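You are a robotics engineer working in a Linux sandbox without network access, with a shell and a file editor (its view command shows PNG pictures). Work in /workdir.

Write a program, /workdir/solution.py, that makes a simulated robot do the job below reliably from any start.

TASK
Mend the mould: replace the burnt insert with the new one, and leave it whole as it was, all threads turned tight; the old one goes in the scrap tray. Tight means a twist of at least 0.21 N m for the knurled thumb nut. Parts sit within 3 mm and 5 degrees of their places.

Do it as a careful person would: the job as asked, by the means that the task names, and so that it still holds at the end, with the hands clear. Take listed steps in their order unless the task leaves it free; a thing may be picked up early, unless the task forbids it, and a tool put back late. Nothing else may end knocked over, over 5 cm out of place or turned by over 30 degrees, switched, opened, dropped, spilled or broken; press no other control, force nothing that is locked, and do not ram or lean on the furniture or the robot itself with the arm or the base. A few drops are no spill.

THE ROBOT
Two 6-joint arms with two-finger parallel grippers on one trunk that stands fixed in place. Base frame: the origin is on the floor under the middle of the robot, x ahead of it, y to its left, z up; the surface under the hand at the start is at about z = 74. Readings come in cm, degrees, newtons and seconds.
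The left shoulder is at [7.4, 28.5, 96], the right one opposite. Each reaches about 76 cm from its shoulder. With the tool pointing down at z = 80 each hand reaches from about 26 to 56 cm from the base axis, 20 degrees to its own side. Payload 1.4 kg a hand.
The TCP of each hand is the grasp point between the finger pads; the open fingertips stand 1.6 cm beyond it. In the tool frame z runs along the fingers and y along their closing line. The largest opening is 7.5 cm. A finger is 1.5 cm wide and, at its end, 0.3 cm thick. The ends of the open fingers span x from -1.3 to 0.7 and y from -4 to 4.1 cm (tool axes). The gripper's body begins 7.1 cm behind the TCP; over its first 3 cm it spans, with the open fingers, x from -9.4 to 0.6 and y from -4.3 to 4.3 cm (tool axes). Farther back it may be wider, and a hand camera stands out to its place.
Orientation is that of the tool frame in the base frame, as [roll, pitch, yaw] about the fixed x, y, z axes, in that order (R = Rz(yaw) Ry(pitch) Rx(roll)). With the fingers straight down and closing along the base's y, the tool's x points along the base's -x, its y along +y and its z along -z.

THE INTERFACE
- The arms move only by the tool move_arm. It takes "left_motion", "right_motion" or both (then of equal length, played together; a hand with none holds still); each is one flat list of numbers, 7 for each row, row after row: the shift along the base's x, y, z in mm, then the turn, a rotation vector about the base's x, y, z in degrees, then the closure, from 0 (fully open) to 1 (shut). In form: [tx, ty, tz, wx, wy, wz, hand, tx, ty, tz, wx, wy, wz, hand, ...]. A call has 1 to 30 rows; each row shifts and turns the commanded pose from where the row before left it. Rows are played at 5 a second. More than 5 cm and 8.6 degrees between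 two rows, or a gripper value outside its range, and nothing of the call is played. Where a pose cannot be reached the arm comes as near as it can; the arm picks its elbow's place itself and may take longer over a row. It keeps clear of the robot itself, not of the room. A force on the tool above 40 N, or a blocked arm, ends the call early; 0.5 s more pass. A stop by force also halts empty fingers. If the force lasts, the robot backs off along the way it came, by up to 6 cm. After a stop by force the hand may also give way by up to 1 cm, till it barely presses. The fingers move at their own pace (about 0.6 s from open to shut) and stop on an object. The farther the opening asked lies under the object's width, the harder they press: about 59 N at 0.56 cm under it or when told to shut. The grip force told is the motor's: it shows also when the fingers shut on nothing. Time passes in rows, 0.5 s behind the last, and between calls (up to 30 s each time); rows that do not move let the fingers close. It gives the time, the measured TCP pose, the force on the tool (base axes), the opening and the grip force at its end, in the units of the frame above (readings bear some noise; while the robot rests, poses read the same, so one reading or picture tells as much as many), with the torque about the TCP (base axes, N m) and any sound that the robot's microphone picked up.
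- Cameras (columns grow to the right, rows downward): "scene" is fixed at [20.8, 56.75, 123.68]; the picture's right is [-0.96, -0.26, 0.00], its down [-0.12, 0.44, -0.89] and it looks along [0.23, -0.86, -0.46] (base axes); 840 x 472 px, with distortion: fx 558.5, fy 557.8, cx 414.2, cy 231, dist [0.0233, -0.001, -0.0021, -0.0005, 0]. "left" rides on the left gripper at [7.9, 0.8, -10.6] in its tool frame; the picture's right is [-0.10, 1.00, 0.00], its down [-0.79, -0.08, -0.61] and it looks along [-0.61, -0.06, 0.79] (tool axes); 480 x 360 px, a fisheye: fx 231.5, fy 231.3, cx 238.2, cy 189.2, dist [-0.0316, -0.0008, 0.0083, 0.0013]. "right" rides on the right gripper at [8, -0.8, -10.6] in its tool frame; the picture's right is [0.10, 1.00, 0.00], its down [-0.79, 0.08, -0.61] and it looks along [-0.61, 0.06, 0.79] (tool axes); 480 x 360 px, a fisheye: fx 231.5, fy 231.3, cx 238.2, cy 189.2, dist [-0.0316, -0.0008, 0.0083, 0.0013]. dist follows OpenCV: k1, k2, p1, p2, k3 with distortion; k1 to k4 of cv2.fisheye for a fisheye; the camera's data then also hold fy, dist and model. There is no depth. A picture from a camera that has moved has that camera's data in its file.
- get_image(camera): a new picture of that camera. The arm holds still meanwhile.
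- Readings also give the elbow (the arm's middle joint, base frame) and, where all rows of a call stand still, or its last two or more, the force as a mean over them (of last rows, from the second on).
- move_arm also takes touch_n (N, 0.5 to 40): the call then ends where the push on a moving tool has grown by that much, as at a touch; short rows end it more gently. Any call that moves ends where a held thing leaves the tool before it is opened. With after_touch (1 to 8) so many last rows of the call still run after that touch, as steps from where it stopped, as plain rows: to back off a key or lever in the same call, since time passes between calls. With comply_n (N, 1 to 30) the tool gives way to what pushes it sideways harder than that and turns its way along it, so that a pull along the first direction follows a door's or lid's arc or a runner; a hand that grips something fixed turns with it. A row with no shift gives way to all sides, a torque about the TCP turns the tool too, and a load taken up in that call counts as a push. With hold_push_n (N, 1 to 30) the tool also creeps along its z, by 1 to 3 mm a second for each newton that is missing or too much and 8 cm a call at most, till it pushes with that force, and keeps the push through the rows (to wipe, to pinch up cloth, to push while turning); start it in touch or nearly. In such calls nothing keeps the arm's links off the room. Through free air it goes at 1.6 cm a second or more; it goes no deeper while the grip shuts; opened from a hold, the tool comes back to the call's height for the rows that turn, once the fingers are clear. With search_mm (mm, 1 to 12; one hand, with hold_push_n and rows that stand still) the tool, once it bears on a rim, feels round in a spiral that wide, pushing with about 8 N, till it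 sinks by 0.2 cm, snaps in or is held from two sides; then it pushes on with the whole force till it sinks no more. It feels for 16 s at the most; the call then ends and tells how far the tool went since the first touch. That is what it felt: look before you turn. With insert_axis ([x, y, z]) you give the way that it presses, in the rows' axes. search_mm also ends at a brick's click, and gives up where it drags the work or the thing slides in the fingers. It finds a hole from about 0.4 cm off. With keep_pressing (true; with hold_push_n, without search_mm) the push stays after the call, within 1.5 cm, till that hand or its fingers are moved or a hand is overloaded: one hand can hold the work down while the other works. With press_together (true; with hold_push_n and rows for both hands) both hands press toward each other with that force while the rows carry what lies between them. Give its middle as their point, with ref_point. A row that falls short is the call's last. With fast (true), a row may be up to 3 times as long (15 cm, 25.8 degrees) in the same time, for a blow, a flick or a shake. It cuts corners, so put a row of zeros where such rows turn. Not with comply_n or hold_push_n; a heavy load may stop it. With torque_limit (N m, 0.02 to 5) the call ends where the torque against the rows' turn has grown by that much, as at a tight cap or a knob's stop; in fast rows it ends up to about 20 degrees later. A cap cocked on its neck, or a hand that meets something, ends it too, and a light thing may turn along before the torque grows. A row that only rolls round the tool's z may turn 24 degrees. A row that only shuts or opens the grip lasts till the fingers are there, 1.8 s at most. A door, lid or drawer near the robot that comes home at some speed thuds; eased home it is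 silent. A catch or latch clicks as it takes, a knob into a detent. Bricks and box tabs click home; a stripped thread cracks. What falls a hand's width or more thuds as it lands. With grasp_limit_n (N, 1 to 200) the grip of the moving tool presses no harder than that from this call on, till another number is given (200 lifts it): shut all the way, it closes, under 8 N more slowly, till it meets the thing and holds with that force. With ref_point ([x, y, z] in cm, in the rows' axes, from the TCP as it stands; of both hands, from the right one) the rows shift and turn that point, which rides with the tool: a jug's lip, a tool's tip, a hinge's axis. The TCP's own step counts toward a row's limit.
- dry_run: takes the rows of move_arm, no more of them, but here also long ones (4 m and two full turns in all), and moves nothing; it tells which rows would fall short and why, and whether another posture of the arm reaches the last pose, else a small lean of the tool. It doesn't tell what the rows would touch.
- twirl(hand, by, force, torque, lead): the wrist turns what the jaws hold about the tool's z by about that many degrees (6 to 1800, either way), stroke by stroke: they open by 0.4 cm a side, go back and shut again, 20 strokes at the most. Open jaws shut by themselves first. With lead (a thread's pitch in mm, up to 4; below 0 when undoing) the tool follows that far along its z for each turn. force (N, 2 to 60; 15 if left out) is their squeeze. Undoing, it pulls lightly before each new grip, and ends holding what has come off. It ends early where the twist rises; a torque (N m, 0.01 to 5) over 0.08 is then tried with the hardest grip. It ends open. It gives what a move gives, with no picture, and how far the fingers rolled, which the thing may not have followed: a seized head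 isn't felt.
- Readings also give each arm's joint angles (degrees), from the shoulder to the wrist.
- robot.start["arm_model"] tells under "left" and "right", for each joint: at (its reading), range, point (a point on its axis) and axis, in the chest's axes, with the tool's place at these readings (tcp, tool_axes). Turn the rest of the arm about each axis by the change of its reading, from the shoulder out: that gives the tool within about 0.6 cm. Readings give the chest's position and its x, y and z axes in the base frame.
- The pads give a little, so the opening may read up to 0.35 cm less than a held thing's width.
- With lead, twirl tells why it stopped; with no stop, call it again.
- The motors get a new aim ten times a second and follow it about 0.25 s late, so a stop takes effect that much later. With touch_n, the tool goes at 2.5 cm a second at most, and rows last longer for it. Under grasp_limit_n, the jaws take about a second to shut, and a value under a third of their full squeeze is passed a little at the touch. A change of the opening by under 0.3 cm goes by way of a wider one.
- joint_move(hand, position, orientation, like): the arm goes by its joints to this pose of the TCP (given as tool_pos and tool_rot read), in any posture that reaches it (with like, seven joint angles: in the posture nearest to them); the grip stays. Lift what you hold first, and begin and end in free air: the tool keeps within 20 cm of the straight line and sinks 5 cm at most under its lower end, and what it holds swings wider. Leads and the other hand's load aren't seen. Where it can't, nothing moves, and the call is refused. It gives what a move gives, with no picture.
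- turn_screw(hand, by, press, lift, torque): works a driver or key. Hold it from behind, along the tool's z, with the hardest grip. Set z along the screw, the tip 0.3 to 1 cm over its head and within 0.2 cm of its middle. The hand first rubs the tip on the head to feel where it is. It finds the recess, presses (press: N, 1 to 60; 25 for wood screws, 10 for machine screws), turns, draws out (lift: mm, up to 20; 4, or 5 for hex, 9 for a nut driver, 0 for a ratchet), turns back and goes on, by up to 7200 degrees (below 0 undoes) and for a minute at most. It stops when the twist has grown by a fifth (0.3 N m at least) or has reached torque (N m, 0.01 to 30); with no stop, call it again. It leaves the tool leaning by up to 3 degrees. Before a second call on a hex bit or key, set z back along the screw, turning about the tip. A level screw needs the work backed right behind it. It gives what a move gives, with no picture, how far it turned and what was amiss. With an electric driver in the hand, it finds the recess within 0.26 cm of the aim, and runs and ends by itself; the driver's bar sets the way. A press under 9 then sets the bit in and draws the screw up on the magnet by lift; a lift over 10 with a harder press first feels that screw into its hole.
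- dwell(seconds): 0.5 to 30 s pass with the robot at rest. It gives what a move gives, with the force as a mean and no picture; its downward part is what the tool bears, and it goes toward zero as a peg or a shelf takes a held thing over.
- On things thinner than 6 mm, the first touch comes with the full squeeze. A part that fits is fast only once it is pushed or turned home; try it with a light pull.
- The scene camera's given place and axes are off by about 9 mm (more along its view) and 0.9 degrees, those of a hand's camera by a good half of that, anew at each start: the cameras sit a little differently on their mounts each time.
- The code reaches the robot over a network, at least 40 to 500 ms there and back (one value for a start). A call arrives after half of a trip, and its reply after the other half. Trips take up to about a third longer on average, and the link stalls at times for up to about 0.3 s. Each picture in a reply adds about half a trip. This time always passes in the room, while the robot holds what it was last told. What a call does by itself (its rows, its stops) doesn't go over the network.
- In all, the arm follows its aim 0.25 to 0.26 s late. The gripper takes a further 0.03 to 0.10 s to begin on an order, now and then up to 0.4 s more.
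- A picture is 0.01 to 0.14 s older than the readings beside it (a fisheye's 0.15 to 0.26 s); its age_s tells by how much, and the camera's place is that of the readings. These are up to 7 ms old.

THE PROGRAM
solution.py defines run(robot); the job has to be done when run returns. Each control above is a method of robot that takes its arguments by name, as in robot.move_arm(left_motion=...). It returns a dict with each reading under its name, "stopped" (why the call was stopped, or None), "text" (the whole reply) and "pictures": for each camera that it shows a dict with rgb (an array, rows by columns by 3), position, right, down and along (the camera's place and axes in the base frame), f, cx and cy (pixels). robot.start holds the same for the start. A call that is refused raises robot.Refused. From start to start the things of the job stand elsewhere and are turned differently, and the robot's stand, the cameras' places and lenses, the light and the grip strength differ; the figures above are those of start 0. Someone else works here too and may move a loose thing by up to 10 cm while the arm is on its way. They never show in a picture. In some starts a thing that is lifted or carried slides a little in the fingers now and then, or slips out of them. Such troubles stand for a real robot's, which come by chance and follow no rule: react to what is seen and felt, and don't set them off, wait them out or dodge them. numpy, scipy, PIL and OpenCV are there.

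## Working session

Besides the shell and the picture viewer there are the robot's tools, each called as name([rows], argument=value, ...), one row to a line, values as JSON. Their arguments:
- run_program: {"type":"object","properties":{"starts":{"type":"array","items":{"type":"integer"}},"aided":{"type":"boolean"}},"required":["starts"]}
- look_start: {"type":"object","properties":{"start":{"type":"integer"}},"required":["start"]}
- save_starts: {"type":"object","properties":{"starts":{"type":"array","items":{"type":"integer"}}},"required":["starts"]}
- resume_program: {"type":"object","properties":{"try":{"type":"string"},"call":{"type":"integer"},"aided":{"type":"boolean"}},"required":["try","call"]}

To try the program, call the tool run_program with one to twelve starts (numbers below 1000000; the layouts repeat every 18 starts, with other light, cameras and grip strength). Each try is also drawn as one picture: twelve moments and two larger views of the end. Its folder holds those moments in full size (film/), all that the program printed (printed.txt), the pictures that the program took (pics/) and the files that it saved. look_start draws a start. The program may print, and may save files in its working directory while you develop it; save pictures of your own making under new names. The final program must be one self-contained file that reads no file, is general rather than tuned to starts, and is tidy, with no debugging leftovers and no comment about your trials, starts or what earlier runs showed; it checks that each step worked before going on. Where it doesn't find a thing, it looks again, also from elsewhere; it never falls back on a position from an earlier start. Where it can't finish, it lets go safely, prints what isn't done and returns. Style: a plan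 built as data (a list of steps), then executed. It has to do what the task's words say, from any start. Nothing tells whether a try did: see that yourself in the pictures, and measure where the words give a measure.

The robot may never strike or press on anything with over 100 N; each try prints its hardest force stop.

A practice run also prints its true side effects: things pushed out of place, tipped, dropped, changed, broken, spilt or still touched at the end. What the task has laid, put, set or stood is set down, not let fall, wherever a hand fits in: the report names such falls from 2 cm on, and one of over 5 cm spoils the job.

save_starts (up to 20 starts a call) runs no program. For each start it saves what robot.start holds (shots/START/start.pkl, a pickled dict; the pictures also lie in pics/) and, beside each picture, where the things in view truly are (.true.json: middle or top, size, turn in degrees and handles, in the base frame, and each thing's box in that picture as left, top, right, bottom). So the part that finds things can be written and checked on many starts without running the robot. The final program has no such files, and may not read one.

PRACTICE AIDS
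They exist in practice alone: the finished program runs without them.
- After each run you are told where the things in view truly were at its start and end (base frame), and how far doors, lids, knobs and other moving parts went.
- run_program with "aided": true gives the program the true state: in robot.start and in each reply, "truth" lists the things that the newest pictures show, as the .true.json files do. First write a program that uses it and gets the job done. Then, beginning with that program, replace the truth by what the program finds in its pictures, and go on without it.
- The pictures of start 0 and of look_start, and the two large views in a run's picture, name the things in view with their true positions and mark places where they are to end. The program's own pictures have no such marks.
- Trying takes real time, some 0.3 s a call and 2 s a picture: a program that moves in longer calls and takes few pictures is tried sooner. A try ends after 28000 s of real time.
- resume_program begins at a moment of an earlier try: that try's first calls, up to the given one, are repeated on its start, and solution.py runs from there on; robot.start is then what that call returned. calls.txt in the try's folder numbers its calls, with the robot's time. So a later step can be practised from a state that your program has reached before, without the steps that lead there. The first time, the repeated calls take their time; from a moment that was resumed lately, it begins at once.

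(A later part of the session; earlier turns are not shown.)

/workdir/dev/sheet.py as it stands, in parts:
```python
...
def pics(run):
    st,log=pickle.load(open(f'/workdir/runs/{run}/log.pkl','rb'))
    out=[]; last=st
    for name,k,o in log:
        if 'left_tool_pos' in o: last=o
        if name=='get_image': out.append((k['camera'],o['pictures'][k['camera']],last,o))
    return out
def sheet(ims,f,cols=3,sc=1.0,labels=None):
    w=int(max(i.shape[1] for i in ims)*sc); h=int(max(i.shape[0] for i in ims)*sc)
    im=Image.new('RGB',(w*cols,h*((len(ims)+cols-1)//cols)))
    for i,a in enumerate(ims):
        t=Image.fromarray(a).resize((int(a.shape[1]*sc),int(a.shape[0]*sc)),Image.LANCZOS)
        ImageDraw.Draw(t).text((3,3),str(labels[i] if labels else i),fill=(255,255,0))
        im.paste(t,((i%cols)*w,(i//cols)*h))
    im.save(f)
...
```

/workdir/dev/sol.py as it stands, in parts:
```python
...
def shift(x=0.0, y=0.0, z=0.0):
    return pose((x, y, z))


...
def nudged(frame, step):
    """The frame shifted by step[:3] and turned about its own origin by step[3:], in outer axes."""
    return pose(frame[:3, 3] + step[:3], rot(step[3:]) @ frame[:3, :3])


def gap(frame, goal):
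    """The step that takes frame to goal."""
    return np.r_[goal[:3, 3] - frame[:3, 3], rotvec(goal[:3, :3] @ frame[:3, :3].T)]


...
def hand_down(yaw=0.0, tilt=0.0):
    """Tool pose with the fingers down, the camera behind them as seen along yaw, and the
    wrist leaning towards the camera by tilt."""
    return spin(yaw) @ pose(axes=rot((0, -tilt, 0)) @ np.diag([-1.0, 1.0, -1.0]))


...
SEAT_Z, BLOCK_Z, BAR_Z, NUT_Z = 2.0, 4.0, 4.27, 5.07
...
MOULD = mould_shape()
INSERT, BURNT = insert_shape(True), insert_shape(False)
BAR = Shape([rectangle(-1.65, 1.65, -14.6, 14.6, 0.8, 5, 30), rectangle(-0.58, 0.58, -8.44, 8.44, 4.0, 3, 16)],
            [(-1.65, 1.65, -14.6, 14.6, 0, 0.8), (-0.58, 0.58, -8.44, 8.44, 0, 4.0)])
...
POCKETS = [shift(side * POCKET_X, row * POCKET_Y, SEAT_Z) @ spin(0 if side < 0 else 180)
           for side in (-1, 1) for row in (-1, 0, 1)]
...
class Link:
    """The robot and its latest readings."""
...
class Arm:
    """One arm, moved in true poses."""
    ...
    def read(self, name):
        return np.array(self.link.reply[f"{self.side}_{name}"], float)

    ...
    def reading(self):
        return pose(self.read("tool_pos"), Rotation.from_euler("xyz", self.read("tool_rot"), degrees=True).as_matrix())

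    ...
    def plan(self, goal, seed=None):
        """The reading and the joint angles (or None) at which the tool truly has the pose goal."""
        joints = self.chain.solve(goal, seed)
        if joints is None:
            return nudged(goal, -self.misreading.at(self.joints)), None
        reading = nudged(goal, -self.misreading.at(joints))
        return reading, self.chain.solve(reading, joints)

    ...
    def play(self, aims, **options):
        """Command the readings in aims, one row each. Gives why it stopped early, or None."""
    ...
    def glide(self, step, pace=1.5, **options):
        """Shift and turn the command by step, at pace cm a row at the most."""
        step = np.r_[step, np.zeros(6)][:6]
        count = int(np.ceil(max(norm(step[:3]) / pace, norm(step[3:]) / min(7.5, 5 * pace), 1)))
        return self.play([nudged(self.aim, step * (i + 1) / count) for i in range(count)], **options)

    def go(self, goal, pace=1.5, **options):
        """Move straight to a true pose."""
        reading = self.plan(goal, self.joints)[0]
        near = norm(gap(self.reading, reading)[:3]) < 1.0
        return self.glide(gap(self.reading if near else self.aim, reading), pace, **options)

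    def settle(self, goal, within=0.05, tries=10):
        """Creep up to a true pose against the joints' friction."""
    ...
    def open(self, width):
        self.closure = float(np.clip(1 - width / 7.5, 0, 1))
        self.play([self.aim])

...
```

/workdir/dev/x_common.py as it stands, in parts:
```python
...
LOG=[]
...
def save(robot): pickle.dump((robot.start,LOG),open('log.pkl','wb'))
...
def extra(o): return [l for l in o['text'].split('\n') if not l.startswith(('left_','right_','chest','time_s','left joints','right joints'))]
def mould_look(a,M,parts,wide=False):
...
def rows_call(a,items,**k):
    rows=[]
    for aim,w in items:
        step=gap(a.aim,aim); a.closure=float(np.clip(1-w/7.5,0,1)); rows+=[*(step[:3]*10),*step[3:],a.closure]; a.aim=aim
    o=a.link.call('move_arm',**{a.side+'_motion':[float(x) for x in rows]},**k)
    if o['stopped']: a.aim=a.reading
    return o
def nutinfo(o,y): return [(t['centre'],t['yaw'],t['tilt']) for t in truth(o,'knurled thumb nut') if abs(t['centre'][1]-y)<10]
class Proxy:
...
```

```bash
cd /workdir/dev; cat src/30_shapes.py src/40_arm.py
```

```text
# ---------------------------------------------------------------- shapes of the parts and the fingers
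# Each part's origin lies in the middle of its underside, z up. The mould's y runs along its
# bar; an insert's x points from its body to its heel.

TABLE_Z = 74.0
SEAT_Z, BLOCK_Z, BAR_Z, NUT_Z = 2.0, 4.0, 4.27, 5.07
STUD_Y, POCKET_X, POCKET_Y = 12.8, 3.1, 7.5
NUT_RADIUS, NUT_HEIGHT = 1.42, 2.11


class Shape:
    """Edges that show in pictures, and boxes that fill the body."""

    def __init__(self, edges, boxes):
        self.edges, self.boxes = np.vstack(edges), np.array(boxes, float)

    def outline(self, eye):
        return self.edges

    def corners(self):
        return np.vstack([grid(box[:2], box[2:4], box[4:]) for box in self.boxes])

    def visible(self, frame, eye, others=()):
        """Edge samples that neither the body nor the others, (shape, pose) each, hide from the eye."""
        local = apply(inverse(frame), eye)
        edges = self.outline(local)
        edges = edges[~behind(edges[:, :3], local, self.boxes)]
        for shape, where in others:
            back = inverse(where)
            edges = edges[~behind(apply(back @ frame, edges[:, :3]), apply(back, eye), shape.boxes)]
        return edges


def insert_shape(marks):
    edges = [rectangle(-2.3, 1.3, -1.61, 1.61, 4.0, 6, 6), line((2.3, -1.6, 2.27), (2.3, 1.6, 2.27), 5),
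             rectangle(-2.3, 2.3, -1.6, 1.6, 0.0, 4, 3)]
    for y in (-1.6, 1.6):
        edges += [line((1.3, y, 2.27), (2.3, y, 2.27), 2, 0.3), line((-2.3, y, 0), (-2.3, y, 4), 4, 0.15),
                  line((1.3, y, 2.27), (1.3, y, 4), 2, 0.3), line((2.3, y, 0), (2.3, y, 2.27), 2, 0.3)]
    if marks:
        edges += [circle((-1.19, 0, 4.0), 0.57, 10), rectangle(-0.21, 0.9, -1.19, 1.19, 4.0, 1, 4)]
    return Shape(edges, [(-2.3, 1.3, -1.6, 1.6, 0, 4.0), (-2.3, 2.3, -1.6, 1.6, 0, 2.27)])


def mould_shape():
    edges = [rectangle(-7.4, 7.4, -15.18, 15.18, 1.95, 14, 28), rectangle(-5.89, 5.89, -11.2, 11.2, BLOCK_Z, 14, 22)]
    for end in (-1, 1):
        edges.append(line((-2, end * 14.77, BAR_Z), (2, end * 14.77, BAR_Z), 4))
        for side in (-1, 1):
            edges += [circle((side * 5.8, end * 13.5, 2.56), 0.22, 6),
                      line((side * 2, end * 11.2, BAR_Z), (side * 2, end * 14.77, BAR_Z), 4)]
    return Shape(edges, [(-7.4, 7.4, -15.18, 15.18, 0, 1.95), (-5.89, 5.89, -11.2, 11.2, 0, BLOCK_Z),
                         (-2, 2, -14.77, -11.2, 0, BAR_Z), (-2, 2, 11.2, 14.77, 0, BAR_Z)])


MOULD = mould_shape()
INSERT, BURNT = insert_shape(True), insert_shape(False)
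BAR = Shape([rectangle(-1.65, 1.65, -14.6, 14.6, 0.8, 5, 30), rectangle(-0.58, 0.58, -8.44, 8.44, 4.0, 3, 16)],
            [(-1.65, 1.65, -14.6, 14.6, 0, 0.8), (-0.58, 0.58, -8.44, 8.44, 0, 4.0)])
NUT = Shape([circle((0, 0, NUT_HEIGHT), NUT_RADIUS, 28), circle((0, 0, NUT_HEIGHT), 0.41, 12)],
            [(-1.3, 1.3, -0.6, 0.6, 0, NUT_HEIGHT), (-0.6, 0.6, -1.3, 1.3, 0, NUT_HEIGHT),
             (-1.05, 1.05, -1.05, 1.05, 0, NUT_HEIGHT)])
POCKETS = [shift(side * POCKET_X, row * POCKET_Y, SEAT_Z) @ spin(0 if side < 0 else 180)
           for side in (-1, 1) for row in (-1, 0, 1)]

# Outlines of the right hand's shut fingers in tool axes: the side that the finger opens to,
# the corners, and the samples between them. The left hand is the mirror image.
FINGER_OUTLINES = [
    (-1, [(0.34, -2.52, -6.43), (0.61, -2.36, -5.01), (0.67, -0.72, -1.23), (0.60, -0.26, 1.53),
          (0.58, -0.02, 1.71), (-0.71, 0.06, 1.38), (-4.35, -0.15, -2.93)], [6, 10, 8, 1, 3, 14]),
    (1, [(-4.40, 0.17, -3.11), (-0.68, 0.01, 1.46), (0.59, 0.06, 1.60), (0.63, 0.30, 1.55),
         (0.65, 0.78, -1.17), (0.66, 2.53, -5.39), (0.62, 2.55, -5.90)], [14, 3, 1, 8, 10, 3]),
    (-1, [(0.66, 1.0, -6.36), (0.68, 3.2, -6.37)], [8]),
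]
FINGER_PIECES = [
    [(0.65, 0, 1.6), (0.65, 0.3, 1.6), (-0.7, 0, 1.5), (-0.7, 0.3, 1.5),
     (0.65, 0, -1.2), (0.65, 0.78, -1.2), (-2.9, 0, -1.2), (-2.9, 0.4, -1.2)],
    [(0.65, 0, -1.2), (0.65, 0.78, -1.2), (-2.9, 0, -1.2), (0.65, 2.55, -5.2),
     (-7.0, 0, -5.4), (0.65, 0, -7.2), (0.65, 2.55, -7.2), (-7.0, 2.55, -7.2)],
]


def finger_edges(side, width):
    edges = []
    for way, corners, counts in FINGER_OUTLINES:
        corners = np.array(corners) + (0, way * width / 2, 0)
        for start, end, count in zip(corners, corners[1:], counts):
            edges.append(line(start, end, count, 0.15 if count > 3 else 0.3))
    edges = np.vstack(edges if width > 7 else edges[:-1])
    return edges * (1, -1, 1, -1, 1, -1) if side == "left" else edges


def gripper_pieces(side, width):
    """Convex pieces, as points in tool axes, that cover what the hand's camera sees of the hand."""
    mirror = (1, -1 if side == "left" else 1, 1)
    pieces = [(np.array(piece) + (0, width / 2, 0)) * (1, way, 1) for piece in FINGER_PIECES for way in (-1, 1)]
    pieces.append(grid((0.7, -1), np.linspace(-2.5, 3.7, 5) - width / 2, (-6.35, -8)))
    pieces += [grid((0.7, -4), (y, y + 2.2), (-7.5, -12)) for y in (-4.4, -2.2, 0, 2.2)]
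    return [piece * mirror for piece in pieces]


def find_camera_mount(side, shots):
    """The camera's pose in tool axes, from pictures (view, jaw opening) of the fingers.
    Each view comes with its eye at the nominal mount."""
    nominal = shots[0][0].eye
    for view, _ in shots:
        view.eye = np.eye(4)
    guess = inverse(nominal)
    steps = grid(*[span(1.2, 0.15)] * 3, [0], [0], [0])
    view, width = shots[0]
    start = best_poses(view, finger_edges(side, width), varied(guess, steps), 1.5, 1, signed=True)[0]
    sights = [(view, lambda _, width=width: finger_edges(side, width)) for view, width in shots]
    fit = fit_edges(sights, start, guess, [0.5] * 3 + [0.35] * 3, signed=True)
    fit.pose = inverse(fit.pose)
    return fit
# ---------------------------------------------------------------- the arms


class Trouble(Exception):
    """A step did not work out."""


class Link:
    """The robot and its latest readings."""

    def __init__(self, robot):
        self.robot, self.reply = robot, robot.start

    def call(self, control, **arguments):
        try:
            reply = getattr(self.robot, control)(**arguments)
        except self.robot.Refused as refusal:
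            raise Trouble(f"{control} was refused: {refusal}") from refusal
        if "left_tool_pos" in reply:
            self.reply = reply
        return reply

    def view(self, camera):
        return View(self.call("get_image", camera=camera)["pictures"][camera])


class Chain:
    """An arm's kinematics as its motors tell them."""

    def __init__(self, start, side):
        model = start["arm_model"][side]
        chest = pose(start["chest position"], np.array(start["chest axes"]).T)
        self.used = [i for i, axis in enumerate(model["axis"]) if norm(axis) > 0.5]
        self.zero = np.array(model["at"])[self.used]
        self.low, self.high = np.array(model["range"])[self.used].T
        self.points = apply(chest, np.array(model["point"])[self.used])
        self.axes = np.array([chest[:3, :3] @ model["axis"][i] / norm(model["axis"][i]) for i in self.used])
        self.tool = chest @ pose(model["tcp"], Rotation.from_matrix(np.array(model["tool_axes"]).T).as_matrix())

    def forward(self, joints):
        """The tool's pose, and its change per degree of each joint."""
        turned, offset, axes, points = np.eye(3), np.zeros(3), [], []
        for axis, point, turn in zip(self.axes, self.points, rot(self.axes * (joints - self.zero)[:, None])):
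            axes.append(turned @ axis)
            points.append(turned @ point + offset)
            offset, turned = offset + turned @ (point - turn @ point), turned @ turn
        tool = pose(offset, turned) @ self.tool
        return tool, np.c_[np.cross(axes, tool[:3, 3] - points) * RAD, axes].T

    def bearing(self, place):
        """The direction from the shoulder to a place."""
        return np.degrees(np.arctan2(place[1] - self.points[0, 1], place[0] - self.points[0, 0]))

    def solve(self, goal, seed=None):
        """Joint angles for a tool pose, with the elbow up, or None."""
        if seed is None:
            bearing = self.bearing(goal[:3, 3])
            roll = wrap(np.degrees(np.arctan2(-goal[0, 1], goal[1, 1])) - bearing)
            if abs(roll) > 135:
                return None
            seed = [bearing * self.axes[0, 2], 40, 75, 55, 90, -roll * self.axes[0, 2]]
        joints, weight = np.clip(seed, self.low, self.high), np.array([1, 1, 1, 0.3, 0.3, 0.3])
        for _ in range(20):
            tool, slopes = self.forward(joints)
            miss, slopes = gap(tool, goal) * weight, slopes * weight[:, None]
            if np.abs(miss).max() < 0.01:
                return joints
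            step = np.linalg.solve(slopes.T @ slopes + 1e-4 * np.eye(6), slopes.T @ miss)
            joints = np.clip(joints + step * min(1, 25 / np.abs(step).max()), self.low, self.high)
        return None

    def slack(self, joints):
        """Degrees left to the nearest joint limit or, at half weight, to the stretched elbow."""
        if joints is None:
            return -99.0
        return float(min((joints - self.low).min(), (self.high - joints).min(), (joints[2] - 18) / 2))


class Misreading:
    """How far the tool truly lies from its reading, learnt over the postures from sightings."""

    SMOOTH = np.diag([0.15] * 3 + [0.25] * 3) ** 2
    PLAY = np.diag([0.08, 0.14, 0.05, 0.15, 0.15, 0.2]) ** 2

    def __init__(self, chain):
        self.chain, self.seen, self.weights, self.latest = chain, [], None, None
        self.tilting = np.linalg.inv(chain.forward(np.array([0, 35, 80, 60, 90, 0]))[1])[:, 3:]

    def features(self, joints):
        tool, slopes = self.chain.forward(joints)
        in_tool = np.kron(np.diag([0.1, 0.3]), tool[:3, :3])
        return np.c_[slopes * 0.7, slopes @ self.tilting * 2.0, np.diag([0.8] * 3 + [1.5] * 3), in_tool]

    def kernel(self, joints, features):
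        return np.hstack([features @ other.T + self.SMOOTH * np.exp(-(norm(joints - at) / 40) ** 2)
                          for at, other, _, _ in self.seen])

    def learn(self, joints, error, spread):
        self.seen = [entry for entry in self.seen if norm(entry[0] - joints) > 5][-40:]
        self.seen.append((joints, self.features(joints), error, spread + self.PLAY))
        matrix = np.vstack([self.kernel(at, features) for at, features, _, _ in self.seen])
        for i, entry in enumerate(self.seen):
            matrix[6 * i:6 * i + 6, 6 * i:6 * i + 6] += entry[3]
        self.weights = np.linalg.solve(matrix, np.concatenate([entry[2] for entry in self.seen]))
        self.latest = None
        self.latest = joints, error - self.at(joints)

    def at(self, joints):
        if not self.seen:
            return np.zeros(6)
        error = self.kernel(joints, self.features(joints)) @ self.weights
        if self.latest:
            error = error + self.latest[1] * np.exp(-(norm(joints - self.latest[0]) / 25) ** 2)
        return error


class Arm:
    """One arm, moved in true poses."""

    def __init__(self, link, side):
        self.link, self.side = link, side
        self.outward = 1 if side == "left" else -1
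        self.chain = Chain(link.robot.start, side)
        self.misreading = Misreading(self.chain)
        self.mount = inverse(self.reading) @ View(link.robot.start["pictures"][side]).eye
        self.aim = self.reading
        self.closure = float(np.clip(1 - self.width / 7.5, 0, 1))

    def read(self, name):
        return np.array(self.link.reply[f"{self.side}_{name}"], float)

    @property
    def reading(self):
        return pose(self.read("tool_pos"), Rotation.from_euler("xyz", self.read("tool_rot"), degrees=True).as_matrix())

    @property
    def joints(self):
        return self.read("joint angles")[self.chain.used]

    @property
    def width(self):
        return float(self.read("width"))

    @property
    def tool(self):
        return nudged(self.reading, self.misreading.at(self.joints))

    def plan(self, goal, seed=None):
        """The reading and the joint angles (or None) at which the tool truly has the pose goal."""
        joints = self.chain.solve(goal, seed)
        if joints is None:
            return nudged(goal, -self.misreading.at(self.joints)), None
        reading = nudged(goal, -self.misreading.at(joints))
        return reading, self.chain.solve(reading, joints)

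    def slack(self, goal):
        return self.chain.slack(self.plan(goal)[1])

    def view(self):
        """A picture from the hand's camera, placed in the world, with the gripper masked out."""
        view, tool = self.link.view(self.side), self.tool
        view.eye = tool @ self.mount
        for piece in gripper_pieces(self.side, self.width):
            view.hide(apply(tool, piece), 1)
        return view

    def calibrate(self):
        """Find the camera's place on the hand from the outline of the fingers."""
        shots = []
        for width in (7.5, 3.0):
            self.open(width)
            view = self.link.view(self.side)
            view.eye = inverse(self.reading) @ view.eye
            shots.append((view, self.width))
        fit = find_camera_mount(self.side, shots)
        if fit.share > 0.7:
            self.mount = fit.pose
        return fit.share > 0.7

    def play(self, aims, **options):
        """Command the readings in aims, one row each. Gives why it stopped early, or None."""
        for first in range(0, len(aims), 30):
            rows = []
            for aim in aims[first:first + 30]:
                step = gap(self.aim, aim)
                rows += [*(step[:3] * 10), *step[3:], self.closure]
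                self.aim = aim
            reply = self.link.call("move_arm", **{f"{self.side}_motion": [float(x) for x in rows]}, **options)
            if reply["stopped"] or "hold_push_n" in options or "comply_n" in options:
                self.aim = self.reading
            if reply["stopped"]:
                return reply["stopped"]
        return None

    def glide(self, step, pace=1.5, **options):
        """Shift and turn the command by step, at pace cm a row at the most."""
        step = np.r_[step, np.zeros(6)][:6]
        count = int(np.ceil(max(norm(step[:3]) / pace, norm(step[3:]) / min(7.5, 5 * pace), 1)))
        return self.play([nudged(self.aim, step * (i + 1) / count) for i in range(count)], **options)

    def go(self, goal, pace=1.5, **options):
        """Move straight to a true pose."""
        reading = self.plan(goal, self.joints)[0]
        near = norm(gap(self.reading, reading)[:3]) < 1.0
        return self.glide(gap(self.reading if near else self.aim, reading), pace, **options)

    def settle(self, goal, within=0.05, tries=10):
        """Creep up to a true pose against the joints' friction."""
        reading = self.plan(goal, self.joints)[0]
        for attempt in range(tries):
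            miss = gap(self.reading, reading)
            if norm(miss[:2]) < within and abs(miss[2]) < 2 * within and norm(miss[3:]) < 8 * within:
                break
            lead = gap(reading, nudged(self.aim, miss * (0.9 if attempt == 0 else 0.6)))
            lead = np.r_[np.clip(lead[:3], -0.9, 0.9), np.clip(lead[3:], -2, 2)]
            if self.glide(gap(self.aim, nudged(reading, lead))):
                break

    def open(self, width):
        self.closure = float(np.clip(1 - width / 7.5, 0, 1))
        self.play([self.aim])

    def shut(self, force):
        self.closure = 1.0
        self.play([self.aim], grasp_limit_n=force)
```

```bash
cd /workdir/dev; cat src/00*.py; cat x_common.py x2.py x3.py sheet.py vis0.py build.py
```

```text
import pickle
np.set_printoptions(precision=2,suppress=True,linewidth=200)
LOG=[]
_call=Link.call
def _logged(self,control,**k):
    o=_call(self,control,**k); LOG.append((control,k,o)); return o
Link.call=_logged
def save(robot): pickle.dump((robot.start,LOG),open('log.pkl','wb'))
def truth(o,name): return [t for t in o.get('truth',[]) if t['name']==name]
def show(a,tag=''):
    print(tag,'t',a.link.reply['time_s'],'p',a.tool[:3,3],'r',a.read('tool_rot'),'F',a.read('contact_force'),'T',a.read('wrist_torque'),'w',a.width,a.read('grip_force'),a.link.reply['stopped'])
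def extra(o): return [l for l in o['text'].split('\n') if not l.startswith(('left_','right_','chest','time_s','left joints','right joints'))]
def mould_look(a,M,parts,wide=False):
    v=a.view(); T=a.tool
    E=moved(inverse(M),np.vstack([moved(w,sh.visible(w,v.eye[:3,3],[p for p in parts if p[1] is not w])) for sh,w in parts]))
    cands=[M]
    if wide:
        cands=[v.eye@c@inverse(v.eye)@M for c in varied(np.eye(4),grid([0],[0],[-1,0,1],span(6,.75),span(6,.75),span(4,2)))]
        cands=best_poses(v,E[::2],cands,1.5,3)
    f=max([fit_edges([(v,lambda _:E)],c,M,[2]*3+[5]*3) for c in cands],key=lambda f:f.count)
    true=M@inverse(f.pose)@T
    a.misreading.learn(a.joints,gap(a.reading,true),np.eye(6)*1e-3); v.eye=true@a.mount
    print('  look',round(f.share,2),f.count,gap(T,true))
    return v
def rows_call(a,items,**k):
    rows=[]
    for aim,w in items:
        step=gap(a.aim,aim); a.closure=float(np.clip(1-w/7.5,0,1)); rows+=[*(step[:3]*10),*step[3:],a.closure]; a.aim=aim
    o=a.link.call('move_arm',**{a.side+'_motion':[float(x) for x in rows]},**k)
    if o['stopped']: a.aim=a.reading
    return o
def nutinfo(o,y): return [(t['centre'],t['yaw'],t['tilt']) for t in truth(o,'knurled thumb nut') if abs(t['centre'][1]-y)<10]
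class Proxy:
    def __init__(s,r,start): s.r=r; s.start=start; s.Refused=r.Refused
    def __getattr__(s,n): return getattr(s.r,n)
def rows_call(a,items,**k):
    rows=[]
    for aim,w in items:
        step=gap(a.aim,aim); a.closure=float(np.clip(1-w/7.5,0,1)); rows+=[*(step[:3]*10),*step[3:],a.closure]; a.aim=aim
    o=a.link.call('move_arm',**{a.side+'_motion':[float(x) for x in rows]},**k)
    if o['stopped']: a.aim=a.reading
    return o
def nutinfo(o,y): return [(t['centre'],t['yaw'],t['tilt']) for t in truth(o,'knurled thumb nut') if abs(t['centre'][1]-y)<10]
def run(robot):
    L=Link(robot); a=Arm(L,'right'); l=Arm(L,'left')
    bar=truth(robot.start,'clamp bar')[0]['centre']; M=shift(bar[0],bar[1],74)
    parts=[(MOULD,M),(BAR,M@shift(z=BAR_Z))]+[(NUT,M@shift(0,y,NUT_Z)) for y in(-12.8,12.8)]+[(BURNT if i==1 else INSERT,M@p) for i,p in enumerate(POCKETS)]
    l.go(shift(27,32,98)@hand_down(),3)
    a.go(shift(26,-30,92)@hand_down(0,-15),3); a.calibrate()
    a.open(4.0)
    a.go(M@shift(-6,-10,15)@hand_down(),3); mould_look(a,M,parts,True)
    N=M@shift(0,-12.8,7.18); ny=N[1,3]
    G=lambda yaw,dz:N@shift(z=dz-.65)@hand_down(yaw,12)@shift(.15,0,-.85)
    Y=55
    for yaw,dz in ((Y,3),(0,3),(-Y,3),(-Y,0)):
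        g=G(yaw,dz); a.go(g); a.settle(g,.08,3); mould_look(a,M,parts)
    z=0
    try:
      for k in range(30):
        A=[a.plan(G(y,z+(y+Y)/360*.125))[0] for y in np.linspace(-Y,Y,15)]
        o=rows_call(a,[(A[0],3.9),(A[0],2.5)]+[(x,2.5) for x in A[1:]]); z+=2*Y/360*.125
        r0=a.reading; print(k,o['time_s'],'miss',gap(A[-1],r0),'F',a.read('contact_force'),a.read('wrist_torque')[2],a.width,a.read('grip_force'),nutinfo(o,ny),o['stopped'])
        o=rows_call(a,[(shift(z=.6)@A[-1],2.5)]); rise=a.reading[2,3]-r0[2,3]
        print('    rise',round(rise,2),a.read('contact_force'),end=' ')
        if rise>.42: break
        o=rows_call(a,[(A[-1],2.5),(A[-1],3.9)]+[(x,3.9) for x in A[-3::-2]],fast=True); print(gap(A[0],a.reading),o['stopped'],nutinfo(o,ny))
        if k%4==0: mould_look(a,M,parts)
      a.glide([0,0,2.5],.5); mould_look(a,M,parts); print(nutinfo(LOG[-1][2],ny))
      a.go(G(0,4.5)); mould_look(a,M,parts)
      pickle.dump((a.mount,a.misreading.seen,a.misreading.weights,a.aim),open('state.pkl','wb'))
      L.view('scene')
    finally: save(robot)
def run(robot):
    st,log=pickle.load(open('/workdir/runs/005_start0/log.pkl','rb'))
    robot=Proxy(robot,st)
    L=Link(robot); a=Arm(L,'right')
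    a.mount,a.misreading.seen,a.misreading.weights,a.aim=pickle.load(open('/workdir/runs/005_start0/state.pkl','rb')); a.open(3.9)
    M=shift(47.5,-17,74)
    parts=[(MOULD,M),(BAR,M@shift(z=BAR_Z))]+[(BURNT if i==1 else INSERT,M@p) for i,p in enumerate(POCKETS)]
    N=M@shift(0,-12.8,7.18); ny=N[1,3]
    G=lambda yaw,dz:N@shift(z=dz-.65)@hand_down(yaw,12)@shift(.15,0,-.85)
    try:
      for yaw,dz in((0,.77),(0,.77)):
        g=G(yaw,dz); a.go(g); a.settle(g,.06,4); mould_look(a,M,parts)
      a.open(2.3)
      for yaw,dz in((0,2.2),(0,4.5),(80,4.5),(80,2.0),(80,2.0)):
        g=G(yaw,dz); a.go(g); a.settle(g,.06,4); mould_look(a,M,parts); print(nutinfo(LOG[-1][2],ny))
      Y=80; z=.77
      g=G(Y,2.0); a.settle(g,.04)
      for i in range(8):
        a.glide([0,0,-.25]); print('down',a.tool[2,3]-G(Y,0)[2,3],a.read('contact_force'),nutinfo(L.reply,ny))
      for k in range(20):
        ys=np.linspace(Y,-Y,13)
        press=.5 if k<3 else 0
        A=[a.plan(G(y,max(0,z-(Y-y)/360*.125)))[0] for y in ys]
        if k: rows_call(a,[(A[0],3.9),(A[0],2.3)])
        o=rows_call(a,[(shift(z=-press)@x,2.3) for x in A[1:]],fast=True,torque_limit=.12); z=max(0,z-2*Y/360*.125)
        r0=a.reading; print(k,o['time_s'],gap(A[-1],r0),'F',a.read('contact_force'),a.read('wrist_torque')[2],a.width,a.read('grip_force'),nutinfo(o,ny),o['stopped'],extra(o))
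        if o['stopped']:
            for i in range(8):
                o=rows_call(a,[(nudged(a.aim,np.array([0,0,0,0,0,-2.])),2.3)]); print('  tight',gap(a.aim,a.reading)[5].round(2),a.read('wrist_torque')[2],nutinfo(o,ny),extra(o))
            a.open(3.9); break
        if k<4:
            o=rows_call(a,[(shift(z=1.0)@A[-1],2.3)]); print('    rise',round(a.reading[2,3]-r0[2,3],2),a.read('contact_force'),nutinfo(o,ny))
        o=rows_call(a,[(A[-1],2.3),(A[-1],3.9)]+[(x,3.9) for x in A[-2::-1]],fast=True)
      mould_look(a,M,parts)
      a.glide([0,0,4.5],.5); mould_look(a,M,parts)
    finally: save(robot)
import sys,pickle
from PIL import Image, ImageDraw
def pics(run):
    st,log=pickle.load(open(f'/workdir/runs/{run}/log.pkl','rb'))
    out=[]; last=st
    for name,k,o in log:
        if 'left_tool_pos' in o: last=o
        if name=='get_image': out.append((k['camera'],o['pictures'][k['camera']],last,o))
    return out
def sheet(ims,f,cols=3,sc=1.0,labels=None):
    w=int(max(i.shape[1] for i in ims)*sc); h=int(max(i.shape[0] for i in ims)*sc)
    im=Image.new('RGB',(w*cols,h*((len(ims)+cols-1)//cols)))
    for i,a in enumerate(ims):
        t=Image.fromarray(a).resize((int(a.shape[1]*sc),int(a.shape[0]*sc)),Image.LANCZOS)
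        ImageDraw.Draw(t).text((3,3),str(labels[i] if labels else i),fill=(255,255,0))
        im.paste(t,((i%cols)*w,(i//cols)*h))
    im.save(f)
if __name__=='__main__':
    P=pics(sys.argv[1]); idx=eval(sys.argv[2]) if len(sys.argv)>2 else range(len(P))
    idx=list(idx)
    sheet([P[i][1]['rgb'] for i in idx],'/tmp/s.png',int(sys.argv[3]) if len(sys.argv)>3 else 4,float(sys.argv[4]) if len(sys.argv)>4 else 1,idx)
import numpy as np, cv2
from scipy.spatial.transform import Rotation as Rot
from scipy.optimize import least_squares
def rv(v): return Rot.from_rotvec(v, degrees=True).as_matrix()
def tov(R): return Rot.from_matrix(R).as_rotvec(degrees=True)
def frame(p=(0,0,0),R=None):
    T=np.eye(4); T[:3,3]=p
    if R is not None: T[:3,:3]=R
    return T
def inv(T): return frame(-T[:3,:3].T@T[:3,3],T[:3,:3].T)
def ap(T,P): return np.asarray(P,float)@T[:3,:3].T+T[:3,3]
def six(x): return frame(x[:3],rv(x[3:6]))
def unsix(T): return np.r_[T[:3,3],tov(T[:3,:3])]
def tool(o,h): return frame(o[h+'_tool_pos'],Rot.from_euler('xyz',o[h+'_tool_rot'],degrees=True).as_matrix())
class View:
    def __init__(s,pic):
        s.rgb=pic['rgb']; s.im=s.rgb.astype(np.float32)
        u,_,vt=np.linalg.svd(np.c_[pic['right'],pic['down'],pic['along']])
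        s.T=frame(pic['position'],u@vt)
        s.f=np.array([pic['f'],pic.get('fy',pic['f'])]); s.c=np.array([pic['cx'],pic['cy']]); s.k=np.array(pic['dist']); s.fish=pic['model']=='fisheye'
    def project(s,P):
        P=np.atleast_2d(P); k=s.k
        if s.fish:
            r=np.hypot(P[:,0],P[:,1])+1e-9; t=np.arctan2(r,P[:,2]); t2=t*t
            return P[:,:2]*(t*(1+t2*(k[0]+t2*(k[1]+t2*(k[2]+t2*k[3]))))/r)[:,None]*s.f+s.c
        x,y=P[:,0]/P[:,2],P[:,1]/P[:,2]; r=x*x+y*y; g=1+r*(k[0]+r*(k[1]+r*k[4]))
        return np.c_[x*g+2*k[2]*x*y+k[3]*(r+2*x*x),y*g+k[2]*(r+2*y*y)+2*k[3]*x*y]*s.f+s.c
    def rays(s,uv):
        d=(np.atleast_2d(uv)-s.c)/s.f; k=s.k
        if s.fish:
            r=np.hypot(*d.T)+1e-9; t=r.copy()
            for i in range(8): t2=t*t; t=r/(1+t2*(k[0]+t2*(k[1]+t2*(k[2]+t2*k[3]))))
            return np.c_[d*(np.sin(t)/r)[:,None],np.cos(t)]
        p=np.c_[d,np.ones(len(d))]
        for i in range(6): p[:,:2]+=d-(s.project(p)-s.c)/s.f
        return p/np.linalg.norm(p,axis=1)[:,None]
    def onplane(s,T,uv,z):
        d=s.rays(uv)@T[:3,:3].T
        return T[:3,3]+d*((z-T[2,3])/d[:,2])[:,None]
    def sample(s,uv,im=None):
        uv=uv.astype(np.float32)
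        return cv2.remap(s.im if im is None else im,uv[...,0],uv[...,1],cv2.INTER_CUBIC,borderMode=cv2.BORDER_REPLICATE)
def search(v,uv,n,reach):
    t=np.c_[-n[:,1],n[:,0]]; s=np.arange(-reach-1,reach+1.01,.5)
    prof=sum(v.sample(uv[:,None]+s[None,:,None]*n[:,None]+a*t[:,None]) for a in(-1,0,1))/3
    g=np.linalg.norm(prof[:,2:]-prof[:,:-2],axis=2); s=s[1:-1]
    pk=(g[:,1:-1]>=g[:,2:])&(g[:,1:-1]>g[:,:-2])
    sc=np.sqrt(g[:,1:-1])*pk*np.exp(-(s[1:-1]/reach)**2)
    j=sc.argmax(1)+1; i=np.arange(len(uv)); a,b,c=g[i,j-1],g[i,j],g[i,j+1]
    return s[j]+.25*(a-c)/np.minimum(a-2*b+c,-1e-6), b*(sc.max(1)>0)
def seg(a,b,n,m=.08):
    a,b=np.array(a,float),np.array(b,float); t=np.linspace(m,1-m,n)[:,None]
    return np.c_[a+(b-a)*t,np.tile((b-a)/np.linalg.norm(b-a),(n,1))]
def circ(c,r,n):
    a=np.arange(n)*2*np.pi/n; z=0*a
    return np.c_[np.c_[r*np.cos(a),r*np.sin(a),z]+c,-np.sin(a),np.cos(a),z]
def rect(x0,x1,y0,y1,z,nx,ny):
    return np.vstack([seg((x0,y0,z),(x1,y0,z),nx),seg((x1,y0,z),(x1,y1,z),ny),seg((x1,y1,z),(x0,y1,z),nx),seg((x0,y1,z),(x0,y0,z),ny)])
def hidden(P,eye,boxes):
    d=eye-P; d=np.where(np.abs(d)<1e-9,1e-9,d); B=np.array(boxes,float)
    lo=(B[None,:,0::2]+.03-P[:,None])/d[:,None]; hi=(B[None,:,1::2]-.03-P[:,None])/d[:,None]
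    t0=np.minimum(lo,hi).max(2); t1=np.maximum(lo,hi).min(2)
    return ((t0<t1)&(t1>0)&(t0<1)).any(1)
def uvn(v,Tco,E):
    uv=v.project(ap(Tco,E[:,:3])); t=v.project(ap(Tco,E[:,:3]+.01*E[:,3:6]))-uv; t/=np.linalg.norm(t,axis=1)[:,None]+1e-12
    return uv,np.c_[t[:,1],-t[:,0]]
def draw(v,uvs,box=None,sc=4,cols=[(0,255,0),(255,0,0),(255,255,0),(0,255,255)],gam=1):
    x0,y0,x1,y1=box or (0,0,v.rgb.shape[1],v.rgb.shape[0])
    im=cv2.resize((255*(v.rgb[y0:y1,x0:x1]/255)**gam).astype(np.uint8),None,fx=sc,fy=sc,interpolation=cv2.INTER_CUBIC)
    for uv,c in zip(uvs,cols):
        for p in uv:
            if np.abs(p).max()<2000: cv2.circle(im,tuple(int(round(a*16)) for a in (p-[x0,y0]+.5)*sc-.5),20,c,-1,cv2.LINE_AA,4)
    return im
import glob,sys,os
D=os.path.dirname(os.path.abspath(__file__))
def source(): return '\n\n'.join(open(f).read().strip('\n')+'\n' for f in sorted(glob.glob(D+'/src/*.py')))
if __name__=='__main__':
    s=source(); open(D+'/sol.py','w').write(s)
    for f in sys.argv[1:]: s+='\n\n'+open(f).read()
    open(D+'/../solution.py','w').write(s)cat: 'src/00*.py': No such file or directory
```

```bash
cd /workdir/dev; python3 sheet.py 006_start0 "range(0,9)" 3 1.2; python3 -c "
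import sheet; P=sheet.pics('006_start0'); print(len(P))"
```

```text
9
```

View /tmp/s.png

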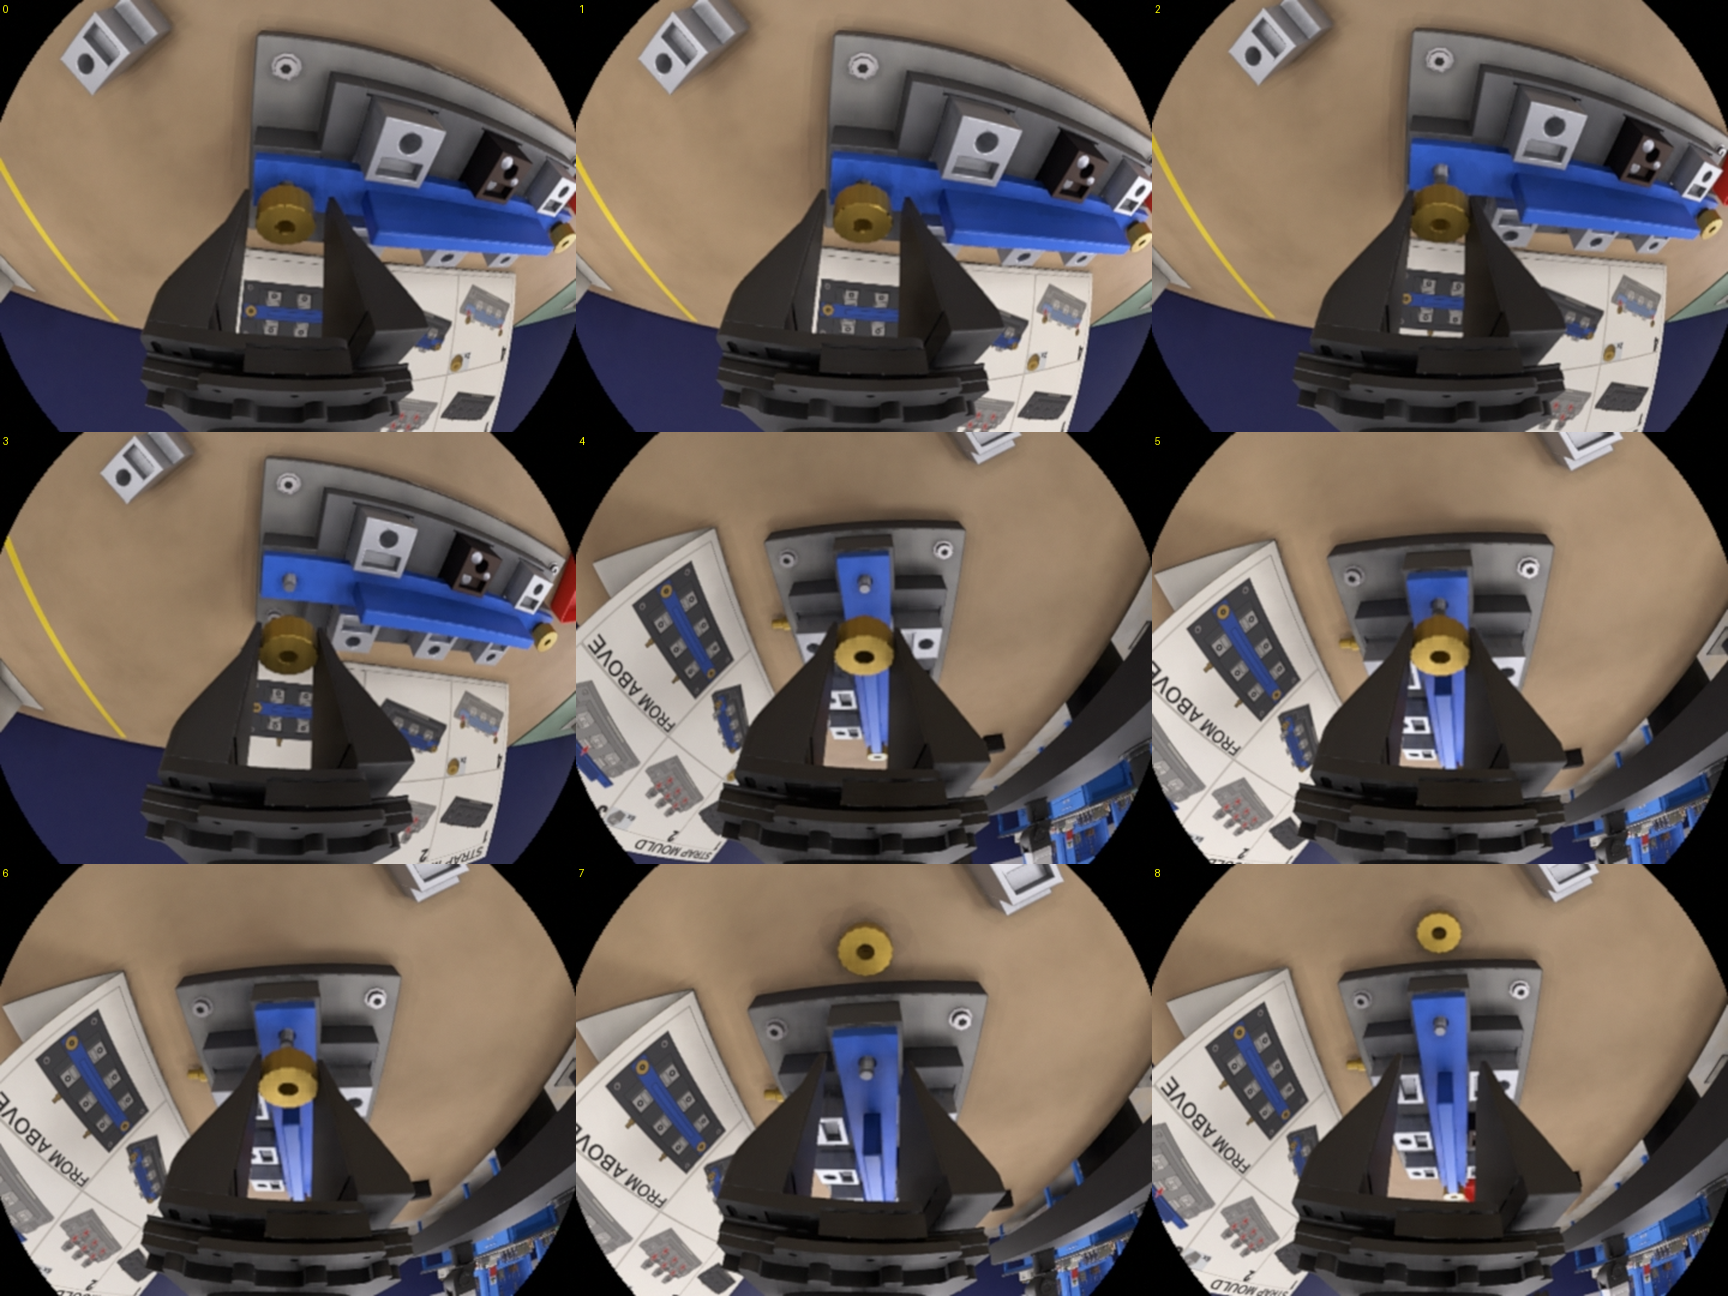

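```bash
cd /workdir/dev
cat > x4.py <<'E'
def run(robot):
    st,log=pickle.load(open('/workdir/runs/005_start0/log.pkl','rb'))
    robot=Proxy(robot,st)
    L=Link(robot); a=Arm(L,'right')
    a.mount,a.misreading.seen,a.misreading.weights,a.aim=pickle.load(open('/workdir/runs/005_start0/state.pkl','rb')); a.open(3.9)
    M=shift(47.5,-17,74)
    parts=[(MOULD,M),(BAR,M@shift(z=BAR_Z))]+[(BURNT if i==1 else INSERT,M@p) for i,p in enumerate(POCKETS)]
    N=M@shift(0,-12.8,7.18); ny=N[1,3]
    G=lambda yaw,dz:N@shift(z=dz-.65)@hand_down(yaw,12)@shift(.15,0,-.85)
    try:
      for yaw,dz in((0,.77),(0,.77)):
        g=G(yaw,dz); a.go(g); a.settle(g,.06,4); mould_look(a,M,parts)
      a.open(2.2)
      for yaw,dz in((0,2.2),(80,2.2),(80,1.6)):
        g=G(yaw,dz); a.go(g); a.settle(g,.06,4); mould_look(a,M,parts); print(nutinfo(LOG[-1][2],ny))
      Y=80; z=.77
      for off in((.2,0),(0,.2),(-.3,0),(0,-.3),(0,0)):
        a.glide([0,0,.8]); g=shift(*off)@G(Y,1.5); a.go(g); a.settle(g,.05,5); t=L.reply['time_s']
        print('off',off,gap(G(Y,0),a.tool),nutinfo(L.reply,ny))
        a.play([a.aim]*2,hold_push_n=6,search_mm=4,insert_axis=[0,0,-1])
        print('  ->',round(L.reply['time_s']-t,1),gap(G(Y,0),a.tool),a.read('contact_force'),nutinfo(L.reply,ny),L.reply['stopped'],extra(L.reply))
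      for k in range(20):
        ys=np.linspace(Y,-Y,21 if k<3 else 13)
        press=.4 if k<3 else 0
        A=[a.plan(G(y,max(0,z-(Y-y)/360*.125)))[0] for y in ys]
        if k: rows_call(a,[(A[0],3.9),(A[0],2.3)])
        o=rows_call(a,[(shift(z=-press)@x,2.3) for x in A[1:]],fast=True,torque_limit=.12); z=max(0,z-2*Y/360*.125)
        r0=a.reading; print(k,o['time_s'],gap(A[-1],r0),'F',a.read('contact_force'),a.read('wrist_torque')[2],a.width,a.read('grip_force'),nutinfo(o,ny),o['stopped'],extra(o))
        if a.width<2.5: break
        if o['stopped']:
            for i in range(8):
                o=rows_call(a,[(nudged(a.aim,np.array([0,0,0,0,0,-3.])),2.0)]); print('  tight',gap(a.aim,a.reading)[5].round(2),a.read('wrist_torque')[2],nutinfo(o,ny),extra(o))
            a.aim=a.reading; a.open(3.9); break
        if k<4:
            o=rows_call(a,[(shift(z=1.0)@A[-1],2.3)]*2); print('    rise',round(a.reading[2,3]-r0[2,3],2),a.read('contact_force'),nutinfo(o,ny))
        o=rows_call(a,[(A[-1],2.3),(A[-1],3.9)]+[(x,3.9) for x in A[-2::-1]],fast=True)
      mould_look(a,M,parts)
      a.glide([0,0,4.5],.5); mould_look(a,M,parts)
    finally: save(robot)
E
python3 build.py x_common.py x4.py; grep -n "" ../runs/005_start0/printed.txt | sed -n '40,75p' | cut -c1-220
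```

```text
40:15 142.7 miss [-0.04 -0.07 -0.01  0.39  0.01 -0.77] F [-0.4  0.5  1. ] -0.05 2.8 34.0 [([47.5, -29.8, 80.8], -131.0, 0)] None
41:    rise 0.03 [-0.1  0.8 -4.4] [-0.1  -0.03  0.02  0.42 -0.14  0.39] None [([47.5, -29.8, 80.8], -131.0, 0)]
42:16 150.3 miss [-0.    0.04  0.02  0.75 -0.01 -0.72] F [-0.1  0.6  0.4] -0.04 2.77 28.3 [([47.5, -29.8, 80.8], -22.0, 0)] None
43:    rise 0.02 [-0.3  0.2 -4.3] [ 0.01  0.11  0.11  0.23 -0.39  0.31] None [([47.5, -29.8, 80.8], -22.0, 0)]
44:  look 0.76 184 [-0.03 -0.09  0.05  0.15 -0.08 -0.31]
45:17 158.1 miss [ 0.04  0.11  0.09  0.61 -0.38 -0.54] F [-1.2  0.4 -1. ] -0.05 2.81 28.6 [([47.5, -29.8, 80.8], 88.0, 0)] None
46:    rise 0.08 [ 1.4  0.1 -5.1] [-0.09 -0.06 -0.03  0.21 -0.23 -0.06] None [([47.5, -29.8, 80.8], 88.0, 0)]
47:18 165.7 miss [ 0.   -0.03  0.02  0.39  0.   -0.59] F [ 0.1  1.1 -0.2] -0.05 2.78 33.1 [([47.5, -29.8, 80.9], -164.0, 0)] None
48:    rise 0.02 [-3.2  0.  -2.4] [ 0.18  0.03  0.12  0.41 -0.33  0.28] None [([47.5, -29.8, 80.9], -163.0, 0)]
49:19 173.1 miss [ 0.08  0.07  0.13  0.56 -0.11 -0.39] F [1.6 0.1 0.6] -0.04 2.76 29.0 [([47.5, -29.9, 80.9], -53.0, 1)] None
50:    rise 0.06 [ 1.2  1.5 -0.8] [-0.01  0.05 -0.05  0.54 -0.35  0.  ] None [([47.5, -29.9, 80.9], -53.0, 0)]
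51:20 180.4 miss [ 0.02 -0.02 -0.    0.34  0.28 -0.35] F [-1.1  0.1  0.7] -0.03 2.8 34.1 [([47.5, -29.9, 80.9], 58.0, 0)] None
52:    rise 0.25 [-2.1 -1.  -1.8] [ 0.13 -0.03  0.01  0.43 -0.19 -0.04] None [([47.5, -29.8, 80.9], 58.0, 0)]
53:  look 0.79 188 [-0.01  0.06 -0.02 -0.21  0.13  0.22]
54:21 188.5 miss [ 0.07  0.04 -0.02  0.75 -0.   -0.43] F [-0.5  0.6  1.1] 0.0 2.79 28.5 [([47.5, -29.9, 80.9], 165.0, 1)] None
55:    rise 0.24 [-0.6  0.7 -1.1] [-0.11 -0.01 -0.22  0.14 -0.12 -0.02] None [([47.5, -29.8, 80.9], 164.0, 0)]
56:22 195.8 miss [ 0.16  0.    0.05  0.58 -0.24 -0.4 ] F [ 0.5  0.8 -0.5] -0.01 2.78 27.9 [([47.5, -29.9, 81.0], -86.0, 1)] None
57:    rise 0.27 [-0.8 -0.7 -2.3] [ 0.01 -0.06 -0.09  0.47 -0.25  0.24] None [([47.5, -29.9, 80.9], -101.0, 0)]
58:23 203.2 miss [ 0.1   0.06 -0.08  0.53  0.02 -2.25] F [-0.3  0.1  1.1] -0.28 2.81 31.4 [([47.5, -29.8, 80.9], -98.0, 0)] None
59:    rise 0.09 [-0.4  1.1 -0.2] [ 0.13  0.01  0.09  0.61 -0.27  0.26] None [([47.5, -29.9, 80.9], -96.0, 0)]
60:24 210.8 miss [ 0.06  0.11  0.06  0.48 -0.05 -0.18] F [-2.6  1.7  0.9] 0.01 2.76 27.8 [([47.5, -29.9, 80.9], 12.0, 1)] None
61:    rise 0.23 [-0.8  0.8 -0.4] [-0.11 -0.06 -0.22  0.3  -0.01  0.18] None [([47.5, -29.8, 80.9], 12.0, 0)]
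62:  look 0.77 185 [ 0.04  0.05 -0.04  0.17 -0.16  0.33]
63:25 218.6 miss [ 0.03  0.03 -0.11  0.39  0.01 -0.16] F [-1.   1.3  0.2] -0.03 2.81 28.3 [([47.5, -29.9, 80.9], 122.0, 0)] None
64:    rise 0.22 [-0.9  0.  -0.8] [ 0.01  0.07 -0.09  0.18 -0.13  0.36] None [([47.5, -29.8, 80.9], 123.0, 0)]
65:26 226.1 miss [ 0.06 -0.06 -0.12  0.32  0.42 -0.49] F [-1.4  0.4  0.6] -0.02 2.8 33.6 [([47.5, -29.9, 80.9], -127.0, 0)] None
66:    rise 0.31 [-2.7  0.3 -1.2] [-0.01  0.1  -0.11  0.57  0.01  0.08] None [([47.5, -29.8, 80.9], -126.0, 0)]
67:27 233.7 miss [ 0.02 -0.01 -0.07  0.67  0.4  -0.54] F [-1.8 -0.1  0.6] 0.01 2.76 27.2 [([47.5, -29.9, 80.9], -19.0, 0)] None
68:    rise 0.36 [ 0.8  0.3 -1.6] [-0.02 -0.   -0.22  0.54 -0.12 -0.  ] None [([47.5, -29.8, 80.9], -20.0, 0)]
69:28 241.2 miss [ 0.1   0.02 -0.08  0.78  0.21 -0.46] F [-0.7  0.1  0.3] -0.04 2.81 28.4 [([47.5, -29.9, 80.9], 90.0, 1)] None
70:    rise 0.29 [-0.2  0.6 -1.1] [ 0.2  -0.08 -0.17  0.26 -0.43  0.02] None [([47.5, -29.8, 80.9], 88.0, 0)]
71:  look 0.79 189 [-0.03  0.03  0.09  0.11  0.1   0.55]
72:29 248.7 miss [ 0.2   0.15 -0.14  0.89  0.01 -0.35] F [-1.8  1.4  0.8] -0.03 2.78 28.1 [([47.5, -29.9, 80.9], -163.0, 1)] None
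73:    rise 0.18 [ 0.2  0.4 -1.2] [ 0.07  0.03 -0.11  0.57 -0.1   0.04] None [([47.5, -29.8, 80.9], -163.0, 0)]
74:  look 0.78 201 [ 0.01 -0.02  0.02 -0.41 -0.03 -1.16]
75:[([47.5, -29.8, 80.9], -163.0, 0)]
```

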